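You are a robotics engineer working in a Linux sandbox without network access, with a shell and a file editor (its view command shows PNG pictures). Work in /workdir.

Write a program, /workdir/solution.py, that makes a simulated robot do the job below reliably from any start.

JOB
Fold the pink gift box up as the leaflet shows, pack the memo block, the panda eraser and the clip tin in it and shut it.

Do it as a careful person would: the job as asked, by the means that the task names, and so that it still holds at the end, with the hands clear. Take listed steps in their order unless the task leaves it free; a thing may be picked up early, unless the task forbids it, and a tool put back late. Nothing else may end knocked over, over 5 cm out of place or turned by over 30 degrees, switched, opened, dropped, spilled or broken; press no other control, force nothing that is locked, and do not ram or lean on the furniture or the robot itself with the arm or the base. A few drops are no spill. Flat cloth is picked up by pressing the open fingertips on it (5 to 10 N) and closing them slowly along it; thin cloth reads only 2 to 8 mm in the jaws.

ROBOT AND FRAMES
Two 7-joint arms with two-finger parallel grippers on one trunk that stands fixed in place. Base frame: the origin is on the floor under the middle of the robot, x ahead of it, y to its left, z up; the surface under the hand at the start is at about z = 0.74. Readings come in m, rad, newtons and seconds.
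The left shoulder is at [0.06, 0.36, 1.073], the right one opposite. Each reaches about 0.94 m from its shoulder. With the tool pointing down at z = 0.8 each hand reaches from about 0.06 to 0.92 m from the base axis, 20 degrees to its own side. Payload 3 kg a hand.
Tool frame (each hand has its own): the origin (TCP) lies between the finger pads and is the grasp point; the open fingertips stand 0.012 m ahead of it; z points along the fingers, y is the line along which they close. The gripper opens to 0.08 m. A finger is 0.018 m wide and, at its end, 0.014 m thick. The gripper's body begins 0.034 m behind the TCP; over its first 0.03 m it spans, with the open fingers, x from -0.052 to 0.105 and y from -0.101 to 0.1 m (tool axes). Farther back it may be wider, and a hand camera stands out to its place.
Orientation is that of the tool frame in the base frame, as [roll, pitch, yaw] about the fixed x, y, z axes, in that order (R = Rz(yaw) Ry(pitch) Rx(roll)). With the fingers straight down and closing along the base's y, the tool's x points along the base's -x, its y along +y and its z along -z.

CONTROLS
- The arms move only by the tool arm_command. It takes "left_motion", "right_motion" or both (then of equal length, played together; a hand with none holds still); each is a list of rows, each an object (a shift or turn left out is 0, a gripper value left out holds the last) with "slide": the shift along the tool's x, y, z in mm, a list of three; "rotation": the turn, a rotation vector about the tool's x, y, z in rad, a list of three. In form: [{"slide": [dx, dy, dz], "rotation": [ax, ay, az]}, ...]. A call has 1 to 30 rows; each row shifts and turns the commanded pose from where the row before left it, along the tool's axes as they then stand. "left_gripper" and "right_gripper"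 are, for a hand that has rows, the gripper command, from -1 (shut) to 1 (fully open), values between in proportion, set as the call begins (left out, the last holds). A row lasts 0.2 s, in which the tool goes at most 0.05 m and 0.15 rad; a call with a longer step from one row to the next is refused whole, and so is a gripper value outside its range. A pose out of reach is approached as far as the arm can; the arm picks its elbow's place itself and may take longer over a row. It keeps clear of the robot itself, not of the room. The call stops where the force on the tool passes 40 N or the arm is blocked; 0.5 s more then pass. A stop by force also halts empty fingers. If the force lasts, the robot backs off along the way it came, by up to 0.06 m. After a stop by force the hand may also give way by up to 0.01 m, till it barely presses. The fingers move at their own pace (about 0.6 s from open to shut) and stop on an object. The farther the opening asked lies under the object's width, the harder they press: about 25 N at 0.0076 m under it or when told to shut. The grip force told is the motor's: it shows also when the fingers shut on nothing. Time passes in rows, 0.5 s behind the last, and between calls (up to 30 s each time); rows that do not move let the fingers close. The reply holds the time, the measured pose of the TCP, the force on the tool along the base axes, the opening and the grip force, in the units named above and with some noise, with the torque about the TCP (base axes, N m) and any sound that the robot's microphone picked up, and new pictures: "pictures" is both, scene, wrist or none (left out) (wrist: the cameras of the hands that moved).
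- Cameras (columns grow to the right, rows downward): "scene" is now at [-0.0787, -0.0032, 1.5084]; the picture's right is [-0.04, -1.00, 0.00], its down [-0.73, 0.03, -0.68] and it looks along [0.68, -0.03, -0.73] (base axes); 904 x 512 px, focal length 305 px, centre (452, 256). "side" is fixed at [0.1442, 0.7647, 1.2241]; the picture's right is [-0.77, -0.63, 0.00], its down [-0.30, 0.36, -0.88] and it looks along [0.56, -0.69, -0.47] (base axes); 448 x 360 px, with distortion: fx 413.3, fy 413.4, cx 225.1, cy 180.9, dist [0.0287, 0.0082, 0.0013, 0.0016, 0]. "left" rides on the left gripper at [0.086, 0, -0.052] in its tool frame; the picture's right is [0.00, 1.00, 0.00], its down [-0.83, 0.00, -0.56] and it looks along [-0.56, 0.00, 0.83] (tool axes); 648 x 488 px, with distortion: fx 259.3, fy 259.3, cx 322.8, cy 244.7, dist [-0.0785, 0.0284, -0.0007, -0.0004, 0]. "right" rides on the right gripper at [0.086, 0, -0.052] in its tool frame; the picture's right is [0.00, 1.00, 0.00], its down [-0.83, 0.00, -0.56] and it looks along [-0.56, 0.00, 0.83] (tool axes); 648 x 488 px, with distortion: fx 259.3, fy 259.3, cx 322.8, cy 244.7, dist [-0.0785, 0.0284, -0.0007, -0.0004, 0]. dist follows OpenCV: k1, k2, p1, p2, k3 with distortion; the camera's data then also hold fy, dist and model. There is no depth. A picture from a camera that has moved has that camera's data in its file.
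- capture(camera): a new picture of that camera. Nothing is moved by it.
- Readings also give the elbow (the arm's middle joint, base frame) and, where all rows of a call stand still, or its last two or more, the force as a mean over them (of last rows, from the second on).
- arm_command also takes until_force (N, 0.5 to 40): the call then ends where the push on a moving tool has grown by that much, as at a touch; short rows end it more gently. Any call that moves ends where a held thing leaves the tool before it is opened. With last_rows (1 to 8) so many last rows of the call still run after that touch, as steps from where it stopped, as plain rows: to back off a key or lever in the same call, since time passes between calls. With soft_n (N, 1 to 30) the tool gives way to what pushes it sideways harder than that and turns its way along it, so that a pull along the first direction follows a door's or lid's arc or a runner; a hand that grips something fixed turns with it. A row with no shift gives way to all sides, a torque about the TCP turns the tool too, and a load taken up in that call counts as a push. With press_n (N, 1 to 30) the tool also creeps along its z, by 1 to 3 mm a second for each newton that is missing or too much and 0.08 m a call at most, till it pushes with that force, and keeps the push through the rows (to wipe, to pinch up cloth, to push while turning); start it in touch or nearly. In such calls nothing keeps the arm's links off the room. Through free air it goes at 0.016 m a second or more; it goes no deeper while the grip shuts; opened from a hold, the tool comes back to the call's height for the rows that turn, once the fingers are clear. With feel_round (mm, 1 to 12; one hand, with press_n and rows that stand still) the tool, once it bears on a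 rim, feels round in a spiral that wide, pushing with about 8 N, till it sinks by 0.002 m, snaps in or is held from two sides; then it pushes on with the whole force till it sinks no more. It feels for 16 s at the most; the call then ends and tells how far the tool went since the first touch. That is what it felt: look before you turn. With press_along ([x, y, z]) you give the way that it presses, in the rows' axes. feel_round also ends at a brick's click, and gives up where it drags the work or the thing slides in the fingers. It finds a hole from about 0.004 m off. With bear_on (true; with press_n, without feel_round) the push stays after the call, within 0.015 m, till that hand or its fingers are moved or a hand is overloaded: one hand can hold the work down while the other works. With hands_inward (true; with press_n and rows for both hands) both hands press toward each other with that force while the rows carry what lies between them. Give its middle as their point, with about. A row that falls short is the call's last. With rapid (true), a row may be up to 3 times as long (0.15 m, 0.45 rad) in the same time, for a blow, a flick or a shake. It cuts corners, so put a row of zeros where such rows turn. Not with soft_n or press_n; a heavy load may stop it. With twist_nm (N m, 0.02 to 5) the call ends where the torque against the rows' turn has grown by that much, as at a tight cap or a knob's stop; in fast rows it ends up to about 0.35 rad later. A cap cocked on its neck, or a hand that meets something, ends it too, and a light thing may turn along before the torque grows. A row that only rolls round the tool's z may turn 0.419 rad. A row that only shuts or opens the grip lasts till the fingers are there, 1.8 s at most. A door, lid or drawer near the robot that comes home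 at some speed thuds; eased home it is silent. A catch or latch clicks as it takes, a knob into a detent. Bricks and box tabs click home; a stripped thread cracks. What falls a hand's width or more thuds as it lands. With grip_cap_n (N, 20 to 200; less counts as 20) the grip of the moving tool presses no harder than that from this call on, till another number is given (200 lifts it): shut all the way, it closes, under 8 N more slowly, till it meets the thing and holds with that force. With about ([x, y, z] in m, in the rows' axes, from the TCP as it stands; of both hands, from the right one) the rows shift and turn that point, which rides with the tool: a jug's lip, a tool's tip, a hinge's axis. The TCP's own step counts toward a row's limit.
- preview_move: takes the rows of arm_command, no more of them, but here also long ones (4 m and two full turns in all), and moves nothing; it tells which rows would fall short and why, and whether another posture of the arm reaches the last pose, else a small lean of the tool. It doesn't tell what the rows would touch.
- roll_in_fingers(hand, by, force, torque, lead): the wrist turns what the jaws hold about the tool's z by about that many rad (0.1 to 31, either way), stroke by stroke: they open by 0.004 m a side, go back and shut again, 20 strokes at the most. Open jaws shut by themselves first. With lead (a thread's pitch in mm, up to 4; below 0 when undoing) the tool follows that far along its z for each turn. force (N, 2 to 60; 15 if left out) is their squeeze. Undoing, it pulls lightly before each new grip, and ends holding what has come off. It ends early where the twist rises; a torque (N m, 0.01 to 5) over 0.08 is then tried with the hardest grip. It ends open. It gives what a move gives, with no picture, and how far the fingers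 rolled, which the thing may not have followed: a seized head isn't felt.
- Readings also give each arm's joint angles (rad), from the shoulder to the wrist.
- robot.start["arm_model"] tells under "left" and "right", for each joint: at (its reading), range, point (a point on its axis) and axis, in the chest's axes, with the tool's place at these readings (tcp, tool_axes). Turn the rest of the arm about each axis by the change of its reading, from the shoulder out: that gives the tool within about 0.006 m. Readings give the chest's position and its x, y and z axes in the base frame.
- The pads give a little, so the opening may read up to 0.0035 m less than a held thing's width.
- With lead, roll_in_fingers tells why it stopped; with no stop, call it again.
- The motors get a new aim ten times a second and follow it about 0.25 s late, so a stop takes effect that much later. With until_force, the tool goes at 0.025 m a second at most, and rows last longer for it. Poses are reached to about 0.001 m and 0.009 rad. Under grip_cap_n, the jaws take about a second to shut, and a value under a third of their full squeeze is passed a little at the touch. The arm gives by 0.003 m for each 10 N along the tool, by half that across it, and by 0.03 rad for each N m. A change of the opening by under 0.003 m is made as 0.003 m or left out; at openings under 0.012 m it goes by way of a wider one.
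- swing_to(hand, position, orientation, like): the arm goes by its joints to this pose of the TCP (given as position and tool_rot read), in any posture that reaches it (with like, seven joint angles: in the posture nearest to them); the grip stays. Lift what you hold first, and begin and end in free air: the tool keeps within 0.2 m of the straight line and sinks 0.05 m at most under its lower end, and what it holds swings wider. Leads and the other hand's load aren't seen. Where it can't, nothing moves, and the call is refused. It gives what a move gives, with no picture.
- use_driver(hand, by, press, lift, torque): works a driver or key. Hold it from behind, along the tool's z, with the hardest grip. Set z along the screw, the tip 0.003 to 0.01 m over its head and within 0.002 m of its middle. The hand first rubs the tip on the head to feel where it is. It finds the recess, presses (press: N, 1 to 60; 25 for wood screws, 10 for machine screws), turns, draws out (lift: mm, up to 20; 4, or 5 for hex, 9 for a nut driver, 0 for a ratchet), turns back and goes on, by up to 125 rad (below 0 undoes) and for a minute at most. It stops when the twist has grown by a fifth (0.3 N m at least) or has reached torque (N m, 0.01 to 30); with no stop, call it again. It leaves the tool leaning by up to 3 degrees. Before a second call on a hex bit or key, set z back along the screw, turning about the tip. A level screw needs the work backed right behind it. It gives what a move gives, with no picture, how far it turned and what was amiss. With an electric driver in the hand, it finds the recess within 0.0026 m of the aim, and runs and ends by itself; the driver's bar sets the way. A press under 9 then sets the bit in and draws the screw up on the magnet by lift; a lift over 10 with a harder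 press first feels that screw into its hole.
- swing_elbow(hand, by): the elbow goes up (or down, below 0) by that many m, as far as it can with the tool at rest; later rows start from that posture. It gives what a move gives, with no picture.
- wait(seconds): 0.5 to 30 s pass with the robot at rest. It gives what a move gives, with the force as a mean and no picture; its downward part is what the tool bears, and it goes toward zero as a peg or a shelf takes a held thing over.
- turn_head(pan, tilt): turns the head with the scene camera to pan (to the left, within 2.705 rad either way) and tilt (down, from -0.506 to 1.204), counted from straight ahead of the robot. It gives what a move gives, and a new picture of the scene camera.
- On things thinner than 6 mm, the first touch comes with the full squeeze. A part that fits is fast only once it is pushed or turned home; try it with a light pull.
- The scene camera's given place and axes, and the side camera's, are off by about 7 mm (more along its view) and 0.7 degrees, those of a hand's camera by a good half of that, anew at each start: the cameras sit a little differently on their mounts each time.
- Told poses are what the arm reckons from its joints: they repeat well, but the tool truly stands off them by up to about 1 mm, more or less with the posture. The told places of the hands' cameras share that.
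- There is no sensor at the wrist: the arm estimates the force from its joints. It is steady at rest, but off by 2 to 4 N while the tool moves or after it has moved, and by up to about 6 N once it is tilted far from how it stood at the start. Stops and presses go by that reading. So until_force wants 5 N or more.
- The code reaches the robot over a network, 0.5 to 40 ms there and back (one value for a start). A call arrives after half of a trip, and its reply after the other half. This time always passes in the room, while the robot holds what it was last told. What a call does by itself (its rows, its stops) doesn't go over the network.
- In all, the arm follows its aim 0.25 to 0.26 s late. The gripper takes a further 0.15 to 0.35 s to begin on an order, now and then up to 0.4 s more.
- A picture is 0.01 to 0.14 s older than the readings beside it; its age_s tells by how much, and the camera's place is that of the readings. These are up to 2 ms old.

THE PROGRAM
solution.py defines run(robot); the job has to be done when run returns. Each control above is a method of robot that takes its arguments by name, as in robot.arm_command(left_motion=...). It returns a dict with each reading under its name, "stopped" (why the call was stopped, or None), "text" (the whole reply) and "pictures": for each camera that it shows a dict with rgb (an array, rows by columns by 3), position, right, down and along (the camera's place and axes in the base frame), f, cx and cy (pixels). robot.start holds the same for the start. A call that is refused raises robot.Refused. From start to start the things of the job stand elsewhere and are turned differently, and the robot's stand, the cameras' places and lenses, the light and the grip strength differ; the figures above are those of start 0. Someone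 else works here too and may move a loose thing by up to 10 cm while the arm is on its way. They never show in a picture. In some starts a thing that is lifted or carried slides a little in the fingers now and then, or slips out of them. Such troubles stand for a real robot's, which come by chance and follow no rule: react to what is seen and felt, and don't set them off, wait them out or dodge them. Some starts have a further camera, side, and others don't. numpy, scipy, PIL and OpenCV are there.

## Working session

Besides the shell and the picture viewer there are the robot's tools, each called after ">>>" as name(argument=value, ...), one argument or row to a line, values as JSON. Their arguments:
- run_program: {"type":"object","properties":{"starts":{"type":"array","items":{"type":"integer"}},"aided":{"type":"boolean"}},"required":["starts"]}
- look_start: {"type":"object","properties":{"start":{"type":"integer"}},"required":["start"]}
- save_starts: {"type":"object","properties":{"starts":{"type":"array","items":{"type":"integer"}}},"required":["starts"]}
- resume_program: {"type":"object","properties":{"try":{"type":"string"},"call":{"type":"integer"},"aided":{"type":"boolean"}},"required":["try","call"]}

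Start 0 reads:
time: 0.0
left_position: [0.4986, 0.1594, 1.0543]
left_tool_rot: [-3.141, 0.0, -3.142]
left_force: [0.0, 0.0, 0.0]
left_wrist_torque: [0.0, 0.0, 0.0]
left_gripper_width: 0.08
left_gripper_force: 0.2
left_joint angles: [0.323, -0.176, 0.103, 2.314, 0.021, 1.004, 0.412]
left_elbow: [0.0808, 0.344, 1.3989]
right_position: [0.5248, -0.3119, 1.0022]
right_tool_rot: [3.14, -0.002, 3.142]
right_force: [0.0, 0.0, 0.0]
right_wrist_torque: [0.0, 0.0, 0.0]
right_gripper_width: 0.08
right_gripper_force: 0.0
right_joint angles: [0.021, -0.148, 0.082, 2.431, 0.017, 0.86, 0.089]
right_elbow: [0.0941, -0.3529, 1.398]
chest position: [-0.0001, -0.0002, 1.0729]
chest axes: [[1.0, -0.0002, 0.0], [0.0002, 1.0, 0.0], [0.0, 0.0, 1.0]]
head pan, tilt: [-0.038, 0.819]
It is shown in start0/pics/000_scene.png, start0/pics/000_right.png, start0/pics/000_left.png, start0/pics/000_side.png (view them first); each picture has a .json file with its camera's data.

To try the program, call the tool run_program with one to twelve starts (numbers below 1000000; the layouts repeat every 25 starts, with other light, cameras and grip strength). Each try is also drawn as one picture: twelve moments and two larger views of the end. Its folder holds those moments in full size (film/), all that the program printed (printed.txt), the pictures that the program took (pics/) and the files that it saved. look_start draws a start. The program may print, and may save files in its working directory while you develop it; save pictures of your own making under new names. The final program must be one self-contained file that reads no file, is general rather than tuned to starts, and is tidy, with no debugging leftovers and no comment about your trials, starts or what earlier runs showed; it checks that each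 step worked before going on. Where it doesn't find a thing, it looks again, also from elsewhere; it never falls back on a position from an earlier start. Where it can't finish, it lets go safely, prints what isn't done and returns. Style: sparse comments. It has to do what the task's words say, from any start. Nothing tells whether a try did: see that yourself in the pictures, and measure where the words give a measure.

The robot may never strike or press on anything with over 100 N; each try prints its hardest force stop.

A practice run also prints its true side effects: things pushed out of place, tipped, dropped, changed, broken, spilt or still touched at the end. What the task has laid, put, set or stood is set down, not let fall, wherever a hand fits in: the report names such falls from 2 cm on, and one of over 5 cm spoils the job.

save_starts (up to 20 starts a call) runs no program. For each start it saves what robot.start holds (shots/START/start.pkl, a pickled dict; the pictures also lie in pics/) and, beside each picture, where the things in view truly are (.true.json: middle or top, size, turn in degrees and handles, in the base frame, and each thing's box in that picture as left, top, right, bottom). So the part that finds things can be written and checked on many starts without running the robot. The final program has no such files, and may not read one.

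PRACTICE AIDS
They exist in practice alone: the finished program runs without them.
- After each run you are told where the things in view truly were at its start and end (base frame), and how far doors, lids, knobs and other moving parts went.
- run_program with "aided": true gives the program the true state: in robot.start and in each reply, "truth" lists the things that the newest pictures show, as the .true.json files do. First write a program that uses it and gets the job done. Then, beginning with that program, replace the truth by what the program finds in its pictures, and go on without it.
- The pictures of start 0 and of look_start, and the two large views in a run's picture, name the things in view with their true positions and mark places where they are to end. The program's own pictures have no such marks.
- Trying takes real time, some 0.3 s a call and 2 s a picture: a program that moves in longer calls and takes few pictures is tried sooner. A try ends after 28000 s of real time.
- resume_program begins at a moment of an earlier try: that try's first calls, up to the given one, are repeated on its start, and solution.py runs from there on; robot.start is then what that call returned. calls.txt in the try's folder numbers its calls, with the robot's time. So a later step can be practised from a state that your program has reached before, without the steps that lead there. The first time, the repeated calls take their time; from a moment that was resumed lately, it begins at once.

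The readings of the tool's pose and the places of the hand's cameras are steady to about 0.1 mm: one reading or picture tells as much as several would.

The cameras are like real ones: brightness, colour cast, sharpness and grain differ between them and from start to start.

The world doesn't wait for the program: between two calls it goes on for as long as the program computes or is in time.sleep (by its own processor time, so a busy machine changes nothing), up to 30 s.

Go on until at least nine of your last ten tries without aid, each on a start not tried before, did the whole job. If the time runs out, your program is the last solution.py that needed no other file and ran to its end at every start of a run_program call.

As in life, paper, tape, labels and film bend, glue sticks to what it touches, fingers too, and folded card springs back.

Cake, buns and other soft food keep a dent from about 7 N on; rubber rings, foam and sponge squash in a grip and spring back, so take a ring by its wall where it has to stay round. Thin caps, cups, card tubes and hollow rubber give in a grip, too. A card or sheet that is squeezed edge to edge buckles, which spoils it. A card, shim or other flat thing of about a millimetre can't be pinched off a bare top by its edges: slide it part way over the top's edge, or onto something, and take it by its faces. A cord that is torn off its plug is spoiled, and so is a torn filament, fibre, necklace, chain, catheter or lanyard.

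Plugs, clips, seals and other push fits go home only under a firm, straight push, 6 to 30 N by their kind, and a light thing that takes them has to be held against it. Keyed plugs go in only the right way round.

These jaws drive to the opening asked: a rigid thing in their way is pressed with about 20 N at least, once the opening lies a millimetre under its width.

```bash
cd /workdir; ls -laR . | head -50; cat start0/pics/*.json; nproc; free -g; python3 -V; pip list 2>/dev/null
```

```text
.:
total 16
drwxr-xr-x  4 agent agent 4096 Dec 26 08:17 .
drwxr-xr-x 22 root  root  4096 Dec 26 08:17 ..
drwxr-xr-x  2 agent agent 4096 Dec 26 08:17 pics
drwxr-xr-x  3 agent agent 4096 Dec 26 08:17 start0

./pics:
total 8
drwxr-xr-x 2 agent agent 4096 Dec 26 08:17 .
drwxr-xr-x 4 agent agent 4096 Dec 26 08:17 ..

./start0:
total 12
drwxr-xr-x 3 agent agent 4096 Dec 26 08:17 .
drwxr-xr-x 4 agent agent 4096 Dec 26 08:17 ..
drwxr-xr-x 2 agent agent 4096 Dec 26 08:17 pics

./start0/pics:
total 1708
drwxr-xr-x 2 agent agent   4096 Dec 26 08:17 .
drwxr-xr-x 3 agent agent   4096 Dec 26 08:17 ..
-rw-r--r-- 1 agent agent    277 Jan  1  1970 000_left.json
-rw-r--r-- 1 agent agent 437578 Jan  1  1970 000_left.png
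-rw-r--r-- 1 agent agent    272 Jan  1  1970 000_right.json
-rw-r--r-- 1 agent agent 355963 Jan  1  1970 000_right.png
-rw-r--r-- 1 agent agent    199 Jan  1  1970 000_scene.json
-rw-r--r-- 1 agent agent 678942 Jan  1  1970 000_scene.png
-rw-r--r-- 1 agent agent    275 Jan  1  1970 000_side.json
-rw-r--r-- 1 agent agent 247763 Jan  1  1970 000_side.png
{"position": [0.4123, 0.1594, 1.1069], "right": [0.0004, 1.0, -0.0001], "down": [0.8274, -0.0003, 0.5616], "along": [0.5616, -0.0003, -0.8274], "f": 259.3, "cx": 322.8, "cy": 244.7, "fy": 259.3, "dist": [-0.0785, 0.0284, -0.0007, -0.0004, 0], "model": "radial", "age_s": 0.025}{"position": [0.4388, -0.3118, 1.0547], "right": [-0.0004, 1.0, 0.0008], "down": [0.8284, -0.0001, 0.56], "along": [0.56, 0.001, -0.8285], "f": 259.3, "cx": 322.8, "cy": 244.7, "fy": 259.3, "dist": [-0.0785, 0.0284, -0.0007, -0.0004, 0], "model": "radial", "age_s": 0.032}{"position": [-0.0787, -0.0032, 1.5084], "right": [-0.038, -0.9993, 0.0], "down": [-0.7292, 0.0278, -0.6838], "along": [0.6833, -0.026, -0.7297], "f": 305.3, "cx": 452.0, "cy": 256.0, "age_s": 0.036}{"position": [0.1442, 0.7647, 1.2241], "right": [-0.7744, -0.6327, 0.0], "down": [-0.2951, 0.3611, -0.8846], "along": [0.5597, -0.685, -0.4664], "f": 413.3, "cx": 225.1, "cy": 180.9, "fy": 413.4, "dist": [0.0287, 0.0082, 0.0013, 0.0016, 0], "model": "radial", "age_s": 0.069}2
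               total        used        free      shared  buff/cache   available
Mem:               3           0           3           0           0           3
Swap:              0           0           0
Python 3.13.15
```

View /workdir/start0/pics/000_scene.png

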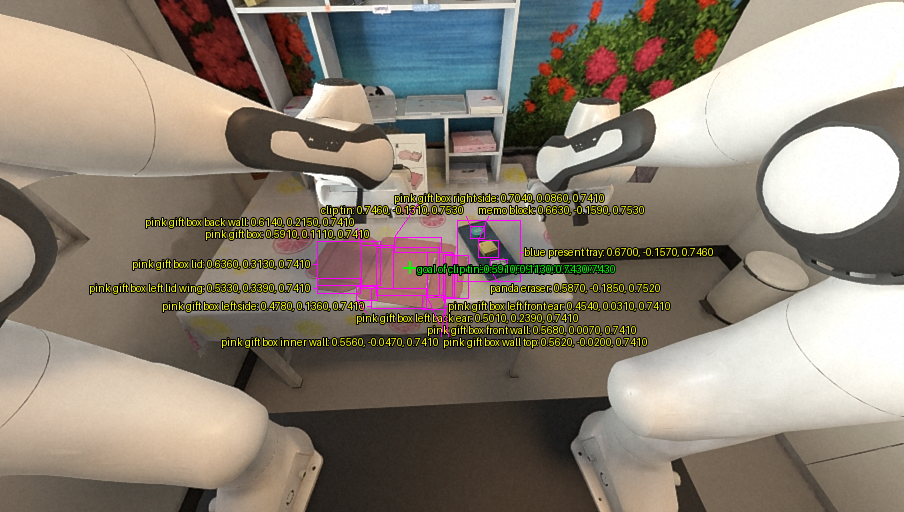

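View /workdir/start0/pics/000_right.png

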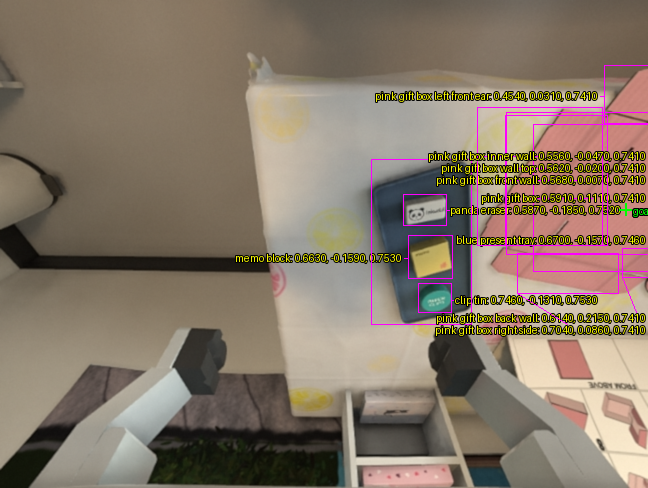

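View /workdir/start0/pics/000_left.png

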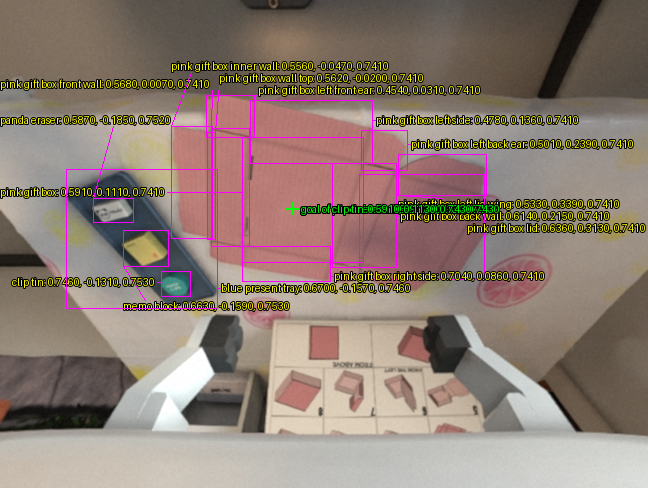

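View /workdir/start0/pics/000_side.png

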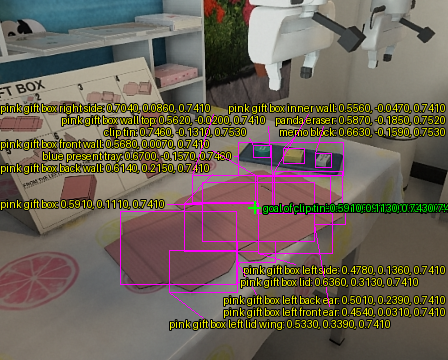

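>>> save_starts(
  starts=[0,1,2,3,4,5,6,7,8,9,10,11,12],
)

```text
shots/0: start.pkl, pics/000_scene.true.json, pics/000_right.true.json, pics/000_left.true.json, pics/000_side.true.json
shots/1: start.pkl, pics/000_scene.true.json, pics/000_right.true.json, pics/000_left.true.json, pics/000_side.true.json
shots/2: start.pkl, pics/000_scene.true.json, pics/000_right.true.json, pics/000_left.true.json, pics/000_side.true.json
shots/3: start.pkl, pics/000_scene.true.json, pics/000_right.true.json, pics/000_left.true.json, pics/000_side.true.json
shots/4: start.pkl, pics/000_scene.true.json, pics/000_right.true.json, pics/000_left.true.json, pics/000_side.true.json
shots/5: start.pkl, pics/000_scene.true.json, pics/000_right.true.json, pics/000_left.true.json, pics/000_side.true.json
shots/6: start.pkl, pics/000_scene.true.json, pics/000_right.true.json, pics/000_left.true.json, pics/000_side.true.json
shots/7: start.pkl, pics/000_scene.true.json, pics/000_right.true.json, pics/000_left.true.json, pics/000_side.true.json
shots/8: start.pkl, pics/000_scene.true.json, pics/000_right.true.json, pics/000_left.true.json, pics/000_side.true.json
shots/9: start.pkl, pics/000_scene.true.json, pics/000_right.true.json, pics/000_left.true.json, pics/000_side.true.json
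shots/10: start.pkl, pics/000_scene.true.json, pics/000_right.true.json, pics/000_left.true.json, pics/000_side.true.json
shots/11: start.pkl, pics/000_scene.true.json, pics/000_right.true.json, pics/000_left.true.json, pics/000_side.true.json
shots/12: start.pkl, pics/000_scene.true.json, pics/000_right.true.json, pics/000_left.true.json, pics/000_side.true.json
```

```bash
cd /workdir; ls shots/0 shots/0/pics; cat shots/0/pics/000_left.true.json; echo; cat shots/0/pics/000_scene.true.json; python3 -c "
import pickle
s=pickle.load(open('shots/0/start.pkl','rb'))
for k,v in s.items():
    if k!='pictures': print(k,v)
    else:
        for c,p in v.items(): print(c,{a:(b if a!='rgb' else b.shape) for a,b in p.items()})
"; python3 -c "import cv2,scipy,numpy;print(cv2.__version__,scipy.__version__,numpy.__version__)"; python3 -c "import mujoco"; python3 -c "import matplotlib"
```

```text
shots/0:
pics
start.pkl

shots/0/pics:
000_left.json
000_left.png
000_left.true.json
000_right.json
000_right.png
000_right.true.json
000_scene.json
000_scene.png
000_scene.true.json
000_side.json
000_side.png
000_side.true.json
{"time_s": 0.0, "things": [{"name": "pink gift box", "centre": [0.591, 0.111, 0.741], "size": [0.183, 0.163, 0.003], "yaw": -13.0, "tilt": 0, "foot_top_z": [0.74, 0.743], "box": [242, 137, 363, 262]}, {"name": "memo block", "centre": [0.663, -0.159, 0.753], "size": [0.05, 0.05, 0.018], "yaw": 112.0, "tilt": 0, "foot_top_z": [0.744, 0.762], "box": [123, 230, 168, 266]}, {"name": "pink gift box inside", "top": [0.591, 0.113, 0.743], "size": [0.156, 0.126], "yaw": -13.0}, {"name": "panda eraser", "centre": [0.587, -0.185, 0.752], "size": [0.05, 0.028, 0.017], "yaw": 103.0, "tilt": 0, "foot_top_z": [0.744, 0.761], "box": [93, 198, 133, 222]}, {"name": "clip tin", "centre":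 [0.746, -0.131, 0.753], "size": [0.049, 0.049, 0.018], "yaw": 109.0, "tilt": 0, "foot_top_z": [0.744, 0.762], "box": [161, 271, 190, 296]}, {"name": "pink gift box left side", "centre": [0.478, 0.136, 0.741], "moves": "turns", "axis": [0.22, 0.98, 0.0], "pivot": [0.502, 0.131, 0.741], "now": 0.0, "shut_open": [90.0, 0.0], "box": [250, 100, 372, 163]}, {"name": "pink gift box left back ear", "centre": [0.501, 0.239, 0.741], "handles": [[0.515, 0.258, 0.741]], "moves": "turns", "axis": [0.98, -0.22, 0.0], "pivot": [0.494, 0.213, 0.741], "now": 0.0, "shut_open": [90.0, 0.0], "box": [361, 130, 407, 170]}, {"name": "blue present tray", "centre": [0.67, -0.157, 0.746], "size": [0.27, 0.12, 0.012], "yaw": 19.0, "tilt": 0, "foot_top_z": [0.74, 0.752], "box": [66, 169, 217, 308]}, {"name": "pink gift box back wall", "centre": [0.614, 0.215, 0.741], "moves": "turns", "axis": [0.98, -0.22, 0.0], "pivot": [0.609, 0.191, 0.741], "now": -0.0, "shut_open": [90.0, 0.0], "box": [332, 163, 396, 267]}, {"name": "pink gift box left front ear", "centre": [0.454, 0.031, 0.741], "handles": [[0.459, 0.007, 0.741]], "moves": "turns", "axis": [-0.98, 0.22, 0.0], "pivot": [0.46, 0.06, 0.741], "now": -0.0, "shut_open": [90.0, 0.0], "box": [206, 95, 254, 137]}, {"name": "pink gift box front wall", "centre": [0.568, 0.007, 0.741], "moves": "turns", "axis": [-0.98, 0.22, 0.0], "pivot": [0.573, 0.031, 0.741], "now": -0.0, "shut_open": [90.0, 0.0], "box": [211, 128, 249, 246]}, {"name": "pink gift box left lid wing", "centre": [0.533, 0.339, 0.741], "handles": [[0.522, 0.353, 0.741]], "moves": "turns", "axis": [0.22, 0.98, 0.0], "pivot": [0.551, 0.332, 0.741], "now": 0.0, "shut_open": [90.0, 0.0], "box": [398, 154, 486, 195]}, {"name": "pink gift box wall top", "centre": [0.562, -0.02, 0.741], "moves":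 "turns", "axis": [-0.98, 0.22, 0.0], "pivot": [0.563, -0.016, 0.741], "now": -0.0, "shut_open": [90.0, 0.0], "box": [207, 132, 215, 239]}, {"name": "pink gift box inner wall", "centre": [0.556, -0.047, 0.741], "handles": [[0.552, -0.062, 0.741]], "moves": "turns", "axis": [-0.98, 0.22, 0.0], "pivot": [0.561, -0.023, 0.741], "now": 0.0, "shut_open": [90.0, 0.0], "box": [171, 126, 212, 238]}, {"name": "pink gift box lid", "centre": [0.636, 0.313, 0.741], "moves": "turns", "axis": [0.98, -0.22, 0.0], "pivot": [0.619, 0.238, 0.741], "now": 0.0, "shut_open": [90.0, 0.0], "box": [359, 174, 484, 279]}, {"name": "pink gift box right side", "centre": [0.704, 0.086, 0.741], "moves": "turns", "axis": [-0.22, -0.98, 0.0], "pivot": [0.68, 0.091, 0.741], "now": 0.0, "shut_open": [90.0, 0.0], "box": [242, 246, 330, 281]}]}
{"time_s": 0.0, "things": [{"name": "pink gift box", "centre": [0.591, 0.111, 0.741], "size": [0.183, 0.163, 0.003], "yaw": -13.0, "tilt": 0, "foot_top_z": [0.74, 0.743], "box": [376, 247, 439, 295]}, {"name": "memo block", "centre": [0.663, -0.159, 0.753], "size": [0.05, 0.05, 0.018], "yaw": 112.0, "tilt": 0, "foot_top_z": [0.744, 0.762], "box": [478, 240, 498, 257]}, {"name": "pink gift box inside", "top": [0.591, 0.113, 0.743], "size": [0.156, 0.126], "yaw": -13.0}, {"name": "panda eraser", "centre": [0.587, -0.185, 0.752], "size": [0.05, 0.028, 0.017], "yaw": 103.0, "tilt": 0, "foot_top_z": [0.744, 0.761], "box": [490, 259, 507, 270]}, {"name": "clip tin", "centre": [0.746, -0.131, 0.753], "size": [0.049, 0.049, 0.018], "yaw": 109.0, "tilt": 0, "foot_top_z": [0.744, 0.762], "box": [470, 226, 484, 238]}, {"name": "pink gift box left side", "centre": [0.478, 0.136, 0.741], "moves": "turns", "axis": [0.22, 0.98, 0.0], "pivot": [0.502, 0.131, 0.741], "now": 0.0, "shut_open":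 [90.0, 0.0], "box": [371, 288, 426, 308]}, {"name": "pink gift box left back ear", "centre": [0.501, 0.239, 0.741], "handles": [[0.515, 0.258, 0.741]], "moves": "turns", "axis": [0.98, -0.22, 0.0], "pivot": [0.494, 0.213, 0.741], "now": 0.0, "shut_open": [90.0, 0.0], "box": [356, 286, 377, 300]}, {"name": "blue present tray", "centre": [0.67, -0.157, 0.746], "size": [0.27, 0.12, 0.012], "yaw": 19.0, "tilt": 0, "foot_top_z": [0.74, 0.752], "box": [457, 220, 520, 281]}, {"name": "pink gift box back wall", "centre": [0.614, 0.215, 0.741], "moves": "turns", "axis": [0.98, -0.22, 0.0], "pivot": [0.609, 0.191, 0.741], "now": -0.0, "shut_open": [90.0, 0.0], "box": [361, 245, 393, 288]}, {"name": "pink gift box left front ear", "centre": [0.454, 0.031, 0.741], "handles": [[0.459, 0.007, 0.741]], "moves": "turns", "axis": [-0.98, 0.22, 0.0], "pivot": [0.46, 0.06, 0.741], "now": -0.0, "shut_open": [90.0, 0.0], "box": [422, 295, 444, 309]}, {"name": "pink gift box front wall", "centre": [0.568, 0.007, 0.741], "moves": "turns", "axis": [-0.98, 0.22, 0.0], "pivot": [0.573, 0.031, 0.741], "now": -0.0, "shut_open": [90.0, 0.0], "box": [427, 252, 452, 297]}, {"name": "pink gift box left lid wing", "centre": [0.533, 0.339, 0.741], "handles": [[0.522, 0.353, 0.741]], "moves": "turns", "axis": [0.22, 0.98, 0.0], "pivot": [0.551, 0.332, 0.741], "now": 0.0, "shut_open": [90.0, 0.0], "box": [317, 278, 360, 293]}, {"name": "pink gift box wall top", "centre": [0.562, -0.02, 0.741], "moves": "turns", "axis": [-0.98, 0.22, 0.0], "pivot": [0.563, -0.016, 0.741], "now": -0.0, "shut_open": [90.0, 0.0], "box": [443, 254, 454, 297]}, {"name": "pink gift box inner wall", "centre": [0.556, -0.047, 0.741], "handles": [[0.552, -0.062, 0.741]], "moves": "turns", "axis": [-0.98, 0.22, 0.0], "pivot": [0.561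, -0.023, 0.741], "now": 0.0, "shut_open": [90.0, 0.0], "box": [445, 255, 468, 298]}, {"name": "pink gift box lid", "centre": [0.636, 0.313, 0.741], "moves": "turns", "axis": [0.98, -0.22, 0.0], "pivot": [0.619, 0.238, 0.741], "now": 0.0, "shut_open": [90.0, 0.0], "box": [317, 241, 380, 285]}, {"name": "pink gift box right side", "centre": [0.704, 0.086, 0.741], "moves": "turns", "axis": [-0.22, -0.98, 0.0], "pivot": [0.68, 0.091, 0.741], "now": 0.0, "shut_open": [90.0, 0.0], "box": [394, 237, 441, 252]}]}stopped None
text time: 0.0
left_position: [0.4986, 0.1594, 1.0543]
left_tool_rot: [-3.141, 0.0, -3.142]
left_force: [0.0, 0.0, 0.0]
left_wrist_torque: [0.0, 0.0, 0.0]
left_gripper_width: 0.08
left_gripper_force: 0.2
left_joint angles: [0.323, -0.176, 0.103, 2.314, 0.021, 1.004, 0.412]
left_elbow: [0.0808, 0.344, 1.3989]
right_position: [0.5248, -0.3119, 1.0022]
right_tool_rot: [3.14, -0.002, 3.142]
right_force: [0.0, 0.0, 0.0]
right_wrist_torque: [0.0, 0.0, 0.0]
right_gripper_width: 0.08
right_gripper_force: 0.0
right_joint angles: [0.021, -0.148, 0.082, 2.431, 0.017, 0.86, 0.089]
right_elbow: [0.0941, -0.3529, 1.398]
chest position: [-0.0001, -0.0002, 1.0729]
chest axes: [[1.0, -0.0002, 0.0], [0.0002, 1.0, 0.0], [0.0, 0.0, 1.0]]
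head pan, tilt: [-0.038, 0.819]
time 0.0
left_position [0.4986, 0.1594, 1.0543]
left_tool_rot [-3.141, 0.0, -3.142]
left_force [0.0, 0.0, 0.0]
left_wrist_torque [0.0, 0.0, 0.0]
left_gripper_width 0.08
left_gripper_force 0.2
left_joint angles [0.323, -0.176, 0.103, 2.314, 0.021, 1.004, 0.412]
left_elbow [0.0808, 0.344, 1.3989]
right_position [0.5248, -0.3119, 1.0022]
right_tool_rot [3.14, -0.002, 3.142]
right_force [0.0, 0.0, 0.0]
right_wrist_torque [0.0, 0.0, 0.0]
right_gripper_width 0.08
right_gripper_force 0.0
right_joint angles [0.021, -0.148, 0.082, 2.431, 0.017, 0.86, 0.089]
right_elbow [0.0941, -0.3529, 1.398]
chest position [-0.0001, -0.0002, 1.0729]
chest axes [[1.0, -0.0002, 0.0], [0.0002, 1.0, 0.0], [0.0, 0.0, 1.0]]
head pan, tilt [-0.038, 0.819]
scene {'position': array([-0.0787, -0.0032,  1.5084]), 'right': array([-0.038 , -0.9993,  0.    ]), 'down': array([-0.7292,  0.0278, -0.6838]), 'along': array([ 0.6833, -0.026 , -0.7297]), 'f': 305.3, 'cx': 452.0, 'cy': 256.0, 'age_s': 0.036, 'rgb': (512, 904, 3)}
right {'position': array([ 0.4388, -0.3118,  1.0547]), 'right': array([-4.e-04,  1.e+00,  8.e-04]), 'down': array([ 8.284e-01, -1.000e-04,  5.600e-01]), 'along': array([ 0.56  ,  0.001 , -0.8285]), 'f': 259.3, 'cx': 322.8, 'cy': 244.7, 'fy': 259.3, 'dist': array([-0.0785,  0.0284, -0.0007, -0.0004,  0.    ]), 'model': 'radial', 'age_s': 0.032, 'rgb': (488, 648, 3)}
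left {'position': array([0.4123, 0.1594, 1.1069]), 'right': array([ 4.e-04,  1.e+00, -1.e-04]), 'down': array([ 8.274e-01, -3.000e-04,  5.616e-01]), 'along': array([ 5.616e-01, -3.000e-04, -8.274e-01]), 'f': 259.3, 'cx': 322.8, 'cy': 244.7, 'fy': 259.3, 'dist': array([-0.0785,  0.0284, -0.0007, -0.0004,  0.    ]), 'model': 'radial', 'age_s': 0.025, 'rgb': (488, 648, 3)}
side {'position': array([0.1442, 0.7647, 1.2241]), 'right': array([-0.7744, -0.6327,  0.    ]), 'down': array([-0.2951,  0.3611, -0.8846]), 'along': array([ 0.5597, -0.685 , -0.4664]), 'f': 413.3, 'cx': 225.1, 'cy': 180.9, 'fy': 413.4, 'dist': array([0.0287, 0.0082, 0.0013, 0.0016, 0.    ]), 'model': 'radial', 'age_s': 0.069, 'rgb': (360, 448, 3)}
arm_model {'left': {'at': [0.32341, -0.17645, 0.10228, 2.31448, 0.02112, 1.00287, 0.41225], 'range': [[-2.86234, 2.86234], [-1.72788, 1.72788], [-2.86234, 2.86234], [0.10472, 3.03687], [-2.86234, 2.86234], [-0.57596, 3.12414], [-3.64774, 2.07694]], 'point': [[0.06, 0.36, 0.0], [0.06, 0.36, 0.0], [0.0074, 0.3776, 0.3111], [0.0813, 0.344, 0.3255], [0.4178, 0.1947, 0.1884], [0.4178, 0.1947, 0.1884], [0.4984, 0.1595, 0.0814]], 'axis': [[0.0, 0.0, -1.0], [0.3179, 0.9481, 0.0], [0.1665, -0.0558, -0.9845], [0.4115, 0.9113, 0.0179], [-0.7722, 0.3381, 0.538], [0.4012, 0.916, 0.0002], [0.0, -0.0002, 1.0]], 'slides': [False, False, False, False, False, False, False], 'tcp': [0.4984, 0.1595, -0.0186], 'tool_axes': [[-1.0, 0.0005, 0.0], [0.0005, 1.0, 0.0002], [0.0, 0.0002, -1.0]]}, 'right': {'at': [0.02025, -0.14853, 0.08221, 2.43037, 0.0178, 0.8608, 0.08988], 'range': [[-2.86234, 2.86234], [-1.72788, 1.72788], [-2.86234, 2.86234], [0.10472, 3.03687], [-2.86234, 2.86234], [-0.57596, 3.12414], [-3.64774, 2.07694]], 'point': [[0.06, -0.36, 0.0], [0.06, -0.36, 0.0], [0.0133, -0.3609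, 0.3125], [0.0944, -0.3525, 0.3247], [0.4376, -0.3198, 0.1364], [0.4376, -0.3198, 0.1364], [0.525, -0.3118, 0.0292]], 'axis': [[0.0, 0.0, 1.0], [-0.0203, 0.9998, 0.0], [-0.1479, -0.003, 0.989], [-0.1014, 0.9948, -0.0122], [0.7542, 0.0689, -0.6531], [-0.0898, 0.996, 0.0014], [-0.0018, 0.0012, -1.0]], 'slides': [False, False, False, False, False, False, False], 'tcp': [0.5248, -0.3117, -0.0708], 'tool_axes': [[-1.0, -0.0001, 0.0018], [-0.0001, 1.0, 0.0012], [-0.0018, 0.0012, -1.0]]}}
4.12.0 1.16.1 2.3.5Traceback (most recent call last):
  File "<string>", line 1, in <module>
    import matplotlib
ModuleNotFoundError: No module named 'matplotlib'
```

View /workdir/shots/0/pics/000_left.png

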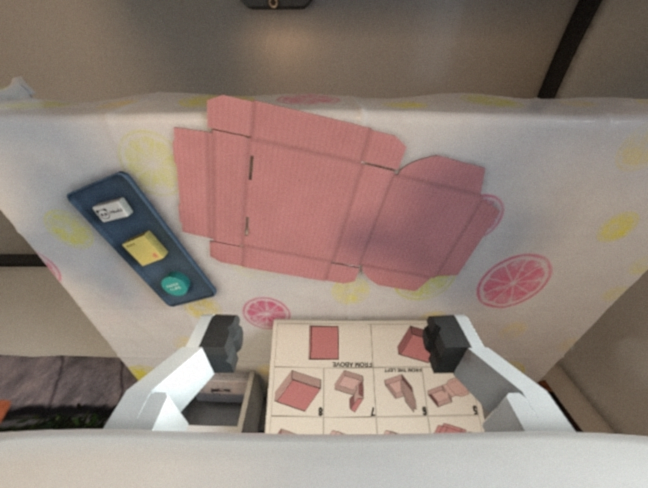

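View /workdir/shots/0/pics/000_side.png

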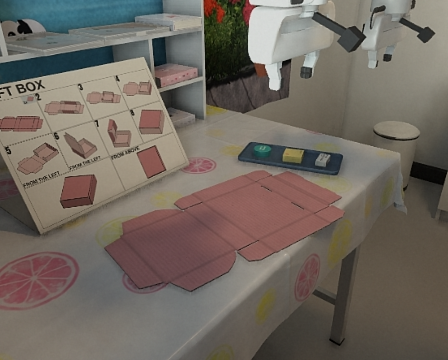

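>>> save_starts(
  starts=[13,14,15,16,17,18,19,20,21,22,23,24],
)

```text
shots/13: start.pkl, pics/000_scene.true.json, pics/000_right.true.json, pics/000_left.true.json, pics/000_side.true.json
shots/14: start.pkl, pics/000_scene.true.json, pics/000_right.true.json, pics/000_left.true.json, pics/000_side.true.json
shots/15: start.pkl, pics/000_scene.true.json, pics/000_right.true.json, pics/000_left.true.json, pics/000_side.true.json
shots/16: start.pkl, pics/000_scene.true.json, pics/000_right.true.json, pics/000_left.true.json, pics/000_side.true.json
shots/17: start.pkl, pics/000_scene.true.json, pics/000_right.true.json, pics/000_left.true.json, pics/000_side.true.json
shots/18: start.pkl, pics/000_scene.true.json, pics/000_right.true.json, pics/000_left.true.json, pics/000_side.true.json
shots/19: start.pkl, pics/000_scene.true.json, pics/000_right.true.json, pics/000_left.true.json, pics/000_side.true.json
shots/20: start.pkl, pics/000_scene.true.json, pics/000_right.true.json, pics/000_left.true.json, pics/000_side.true.json
shots/21: start.pkl, pics/000_scene.true.json, pics/000_right.true.json, pics/000_left.true.json, pics/000_side.true.json
shots/22: start.pkl, pics/000_scene.true.json, pics/000_right.true.json, pics/000_left.true.json, pics/000_side.true.json
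shots/23: start.pkl, pics/000_scene.true.json, pics/000_right.true.json, pics/000_left.true.json, pics/000_side.true.json
shots/24: start.pkl, pics/000_scene.true.json, pics/000_right.true.json, pics/000_left.true.json, pics/000_side.true.json
```

```bash
cd /workdir; python3 -c "import mujoco; print(mujoco.__version__)"; python3 - <<'E'
import json,glob,pickle,numpy as np
for s in range(25):
    T={}
    for f in glob.glob(f'shots/{s}/pics/*.true.json'):
        for t in json.load(open(f))['things']: T[t['name']]=t
    st=pickle.load(open(f'shots/{s}/start.pkl','rb'))
    b=T['pink gift box']; tr=T['blue present tray']
    l=T.get('pink gift box lid')
    print(s,b['centre'],b['size'],b['yaw'],'lid',l and l['centre'],'tray',tr['centre'],tr['yaw'],list(st['pictures']),st['left_position'],st['right_position'])
    for n in ['memo block','panda eraser','clip tin']: print('     ',n,T[n]['centre'],T[n]['size'],T[n]['yaw'])
    if s<25: print('     ',[n for n in T if 'pink gift box' not in n and n not in ['memo block','panda eraser','clip tin','blue present tray']])
E
```

```text
3.10.0
0 [0.591, 0.111, 0.741] [0.183, 0.163, 0.003] -13.0 lid [0.636, 0.313, 0.741] tray [0.67, -0.157, 0.746] 19.0 ['scene', 'right', 'left', 'side'] [0.4986, 0.1594, 1.0543] [0.5248, -0.3119, 1.0022]
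      memo block [0.663, -0.159, 0.753] [0.05, 0.05, 0.018] 112.0
      panda eraser [0.587, -0.185, 0.752] [0.05, 0.028, 0.017] 103.0
      clip tin [0.746, -0.131, 0.753] [0.049, 0.049, 0.018] 109.0
      []
1 [0.642, 0.247, 0.741] [0.183, 0.163, 0.003] -5.0 lid [0.659, 0.454, 0.741] tray [0.65, -0.072, 0.746] -168.0 ['scene', 'right', 'left', 'side'] [0.5743, 0.3633, 1.0517] [0.5405, -0.1528, 1.029]
      memo block [0.658, -0.07, 0.753] [0.05, 0.05, 0.018] -75.0
      panda eraser [0.736, -0.053, 0.752] [0.05, 0.028, 0.017] -84.0
      clip tin [0.572, -0.089, 0.753] [0.049, 0.049, 0.018] -78.0
      []Traceback (most recent call last):
  File "<stdin>", line 7, in <module>
KeyError: 'blue present tray'
```

```bash
cd /workdir; python3 - <<'E'
import json,glob,pickle,numpy as np
for s in range(25):
    T={}
    for f in glob.glob(f'shots/{s}/pics/*.true.json'):
        for t in json.load(open(f))['things']: T[t['name']]=t
    st=pickle.load(open(f'shots/{s}/start.pkl','rb'))
    b=T['pink gift box']; tr=T.get('blue present tray',{'centre':None,'yaw':None})
    l=T.get('pink gift box lid')
    print(s,b['centre'],b['yaw'],'lid',l and l['centre'],'tray',tr['centre'],tr['yaw'],len(st['pictures']),st['left_position'],st['right_position'])
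    print('     ',[(n[:4],T[n]['centre'][:2],T[n]['yaw'])for n in ['memo block','panda eraser','clip tin'] if n in T],[n for n in T if 'pink gift box' not in n and n not in ['memo block','panda eraser','clip tin','blue present tray']])
import cv2
for cam in ['scene','left']:
    ims=[cv2.resize(cv2.imread(f'shots/{s}/pics/000_{cam}.png'),None,fx=.5,fy=.5,interpolation=cv2.INTER_AREA) if cam=='left' else cv2.imread(f'shots/{s}/pics/000_{cam}.png')[110:350,260:640] for s in range(25)]
    cv2.imwrite(f'pics/all_{cam}.png',np.vstack([np.hstack(ims[i*5:i*5+5]) for i in range(5)]))
E
```

```text
0 [0.591, 0.111, 0.741] -13.0 lid [0.636, 0.313, 0.741] tray [0.67, -0.157, 0.746] 19.0 4 [0.4986, 0.1594, 1.0543] [0.5248, -0.3119, 1.0022]
      [('memo', [0.663, -0.159], 112.0), ('pand', [0.587, -0.185], 103.0), ('clip', [0.746, -0.131], 109.0)] []
1 [0.642, 0.247, 0.741] -5.0 lid [0.659, 0.454, 0.741] tray [0.65, -0.072, 0.746] -168.0 4 [0.5743, 0.3633, 1.0517] [0.5405, -0.1528, 1.029]
      [('memo', [0.658, -0.07], -75.0), ('pand', [0.736, -0.053], -84.0), ('clip', [0.572, -0.089], -78.0)] []
2 [0.626, 0.138, 0.741] -12.0 lid [0.67, 0.34, 0.741] tray None None 4 [0.5137, 0.2591, 0.9811] [0.5661, -0.2121, 1.0187]
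      [('memo', [0.777, -0.133], 109.0), ('pand', [0.7, -0.155], 100.0), ('clip', [0.862, -0.109], 106.0)] []
3 [0.645, 0.308, 0.741] 28.0 lid [0.546, 0.49, 0.741] tray [0.735, -0.124, 0.746] -14.0 4 [0.4517, 0.2623, 1.021] [0.5225, -0.1938, 0.9962]
      [('memo', [0.727, -0.122], 79.0), ('pand', [0.649, -0.103], 70.0), ('clip', [0.813, -0.142], 76.0)] []
4 [0.549, 0.138, 0.741] -31.0 lid None tray [0.643, -0.173, 0.746] -36.0 4 [0.4979, 0.1673, 1.046] [0.6043, -0.3323, 1.0268]
      [('memo', [0.637, -0.169], 57.0), ('pand', [0.572, -0.122], 48.0), ('clip', [0.708, -0.22], 54.0)] []
5 [0.594, 0.06, 0.741] 28.0 lid [0.497, 0.243, 0.741] tray [0.66, -0.315, 0.746] -41.0 4 [0.408, 0.0458, 1.0561] [0.4099, -0.3243, 1.0379]
      [('memo', [0.654, -0.31], 52.0), ('pand', [0.594, -0.257], 43.0), ('clip', [0.721, -0.367], 49.0)] []
6 [0.614, 0.086, 0.741] -1.0 lid [0.616, 0.294, 0.741] tray None None 4 [0.6532, 0.1736, 0.9802] [0.4091, -0.3116, 0.9876]
      [('memo', [0.656, -0.287], 160.0), ('pand', [0.624, -0.36], 151.0), ('clip', [0.691, -0.206], 157.0)] []
7 [0.514, 0.095, 0.741] -2.0 lid [0.52, 0.302, 0.741] tray [0.508, -0.218, 0.746] -158.0 4 [0.4972, 0.1708, 1.0475] [0.4869, -0.2411, 0.9919]
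      [('memo', [0.516, -0.215], -65.0), ('pand', [0.59, -0.186], -74.0), ('clip', [0.434, -0.248], -68.0)] []
8 [0.676, 0.068, 0.741] 8.0 lid [0.646, 0.273, 0.741] tray [0.603, -0.291, 0.746] -61.0 4 [0.51, 0.1675, 1.0274] [0.5915, -0.3272, 1.0202]
      [('memo', [0.599, -0.284], 32.0), ('pand', [0.56, -0.214], 23.0), ('clip', [0.642, -0.361], 29.0)] []
9 [0.707, 0.237, 0.741] -5.0 lid [0.724, 0.443, 0.741] tray [0.676, -0.134, 0.746] -136.0 4 [0.6303, 0.2748, 1.0627] [0.581, -0.2861, 0.9904]
      [('memo', [0.682, -0.129], -43.0), ('pand', [0.74, -0.073], -52.0), ('clip', [0.619, -0.19], -46.0)] []
10 [0.653, 0.103, 0.741] 32.0 lid [0.543, 0.279, 0.741] tray [0.699, -0.248, 0.746] -7.0 4 [0.6465, 0.1366, 1.0594] [0.5916, -0.2696, 1.0452]
      [('memo', [0.691, -0.247], 86.0), ('pand', [0.611, -0.237], 77.0), ('clip', [0.778, -0.257], 83.0)] []
11 [0.497, 0.073, 0.741] -23.0 lid None tray [0.56, -0.301, 0.746] -30.0 4 [0.4827, 0.0483, 0.9818] [0.5526, -0.3176, 1.0597]
      [('memo', [0.553, -0.297], 63.0), ('pand', [0.484, -0.257], 54.0), ('clip', [0.629, -0.341], 60.0)] []
12 [0.719, 0.289, 0.741] 9.0 lid [0.684, 0.493, 0.741] tray [0.762, -0.124, 0.746] 123.0 4 [0.6203, 0.3187, 1.0134] [0.6029, -0.1402, 1.0331]
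      [('memo', [0.766, -0.13], -144.0), ('pand', [0.81, -0.197], -153.0), ('clip', [0.718, -0.057], -147.0)] []
13 [0.655, 0.239, 0.741] 17.0 lid [0.594, 0.438, 0.741] tray [0.728, -0.134, 0.746] 62.0 4 [0.4951, 0.1926, 1.0572] [0.5196, -0.2206, 1.0334]
      [('memo', [0.724, -0.141], 155.0), ('pand', [0.687, -0.212], 146.0), ('clip', [0.765, -0.063], 152.0)] []
14 [0.647, 0.138, 0.741] -6.0 lid [0.667, 0.344, 0.741] tray [0.646, -0.221, 0.746] 91.0 4 [0.5691, 0.2261, 1.058] [0.5408, -0.3183, 0.9906]
      [('memo', [0.646, -0.229], -176.0), ('pand', [0.648, -0.309], 175.0), ('clip', [0.644, -0.141], -179.0)] []
15 [0.573, -0.025, 0.741] 5.0 lid [0.554, 0.182, 0.741] tray [0.608, -0.341, 0.746] -26.0 4 [0.6034, 0.0257, 1.0748] [0.5137, -0.3922, 1.0145]
      [('memo', [0.601, -0.338], 67.0), ('pand', [0.529, -0.303], 58.0), ('clip', [0.68, -0.377], 64.0)] []
16 [0.675, 0.045, 0.741] 33.0 lid [0.561, 0.218, 0.741] tray None None 4 [0.5088, 0.1245, 1.05] [0.3101, -0.6974, 0.9851]
      [('memo', [0.702, -0.246], 97.0), ('pand', [0.622, -0.252], 88.0), ('clip', [0.79, -0.239], 94.0)] []
17 [0.603, 0.114, 0.741] 11.0 lid [0.565, 0.317, 0.741] tray [0.669, -0.276, 0.746] -52.0 4 [0.5995, 0.1519, 1.0235] [0.6015, -0.3281, 1.0234]
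      [('memo', [0.664, -0.27], 41.0), ('pand', [0.614, -0.207], 32.0), ('clip', [0.718, -0.339], 38.0)] []
18 [0.647, 0.168, 0.741] -10.0 lid [0.682, 0.372, 0.741] tray [0.56, -0.169, 0.746] 79.0 4 [0.6061, 0.2488, 1.0378] [0.4696, -0.2548, 1.0117]
      [('memo', [0.558, -0.177], 172.0), ('pand', [0.543, -0.255], 163.0), ('clip', [0.575, -0.09], 169.0)] []
19 [0.635, 0.186, 0.741] 14.0 lid [0.585, 0.388, 0.741] tray [0.73, -0.172, 0.746] -96.0 4 [0.4719, 0.2327, 1.0788] [0.568, -0.2878, 1.0198]
      [('memo', [0.731, -0.164], -3.0), ('pand', [0.739, -0.084], -12.0), ('clip', [0.722, -0.252], -6.0)] []
20 [0.603, 0.234, 0.741] 3.0 lid [0.593, 0.442, 0.741] tray [0.55, -0.086, 0.746] -15.0 4 [0.4405, 0.277, 0.9881] [0.5665, -0.146, 1.0164]
      [('memo', [0.542, -0.084], 78.0), ('pand', [0.465, -0.064], 69.0), ('clip', [0.627, -0.107], 75.0)] []
21 [0.71, 0.21, 0.741] -13.0 lid [0.755, 0.412, 0.741] tray [0.749, -0.065, 0.746] 6.0 4 [0.5014, 0.2181, 1.0] [0.6015, -0.218, 1.0679]
      [('memo', [0.741, -0.066], 99.0), ('pand', [0.662, -0.074], 90.0), ('clip', [0.829, -0.057], 96.0)] []
22 [0.589, 0.139, 0.741] 22.0 lid [0.512, 0.332, 0.741] tray [0.544, -0.228, 0.746] -87.0 4 [0.601, 0.2577, 1.0148] [0.6377, -0.2677, 1.0534]
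      [('memo', [0.543, -0.22], 6.0), ('pand', [0.539, -0.141], -3.0), ('clip', [0.549, -0.308], 3.0)] []
23 [0.714, 0.175, 0.741] 25.0 lid [0.625, 0.362, 0.741] tray [0.726, -0.177, 0.746] -119.0 4 [0.5191, 0.2111, 0.9826] [0.593, -0.2453, 1.0724]
      [('memo', [0.73, -0.17], -26.0), ('pand', [0.769, -0.1], -35.0), ('clip', [0.687, -0.246], -29.0)] []
24 [0.642, 0.156, 0.741] -13.0 lid [0.689, 0.358, 0.741] tray [0.67, -0.224, 0.746] -135.0 4 [0.6423, 0.2481, 1.08] [0.5093, -0.2933, 1.0218]
      [('memo', [0.675, -0.218], -42.0), ('pand', [0.732, -0.161], -51.0), ('clip', [0.614, -0.281], -45.0)] ['gift box leaflet']
```

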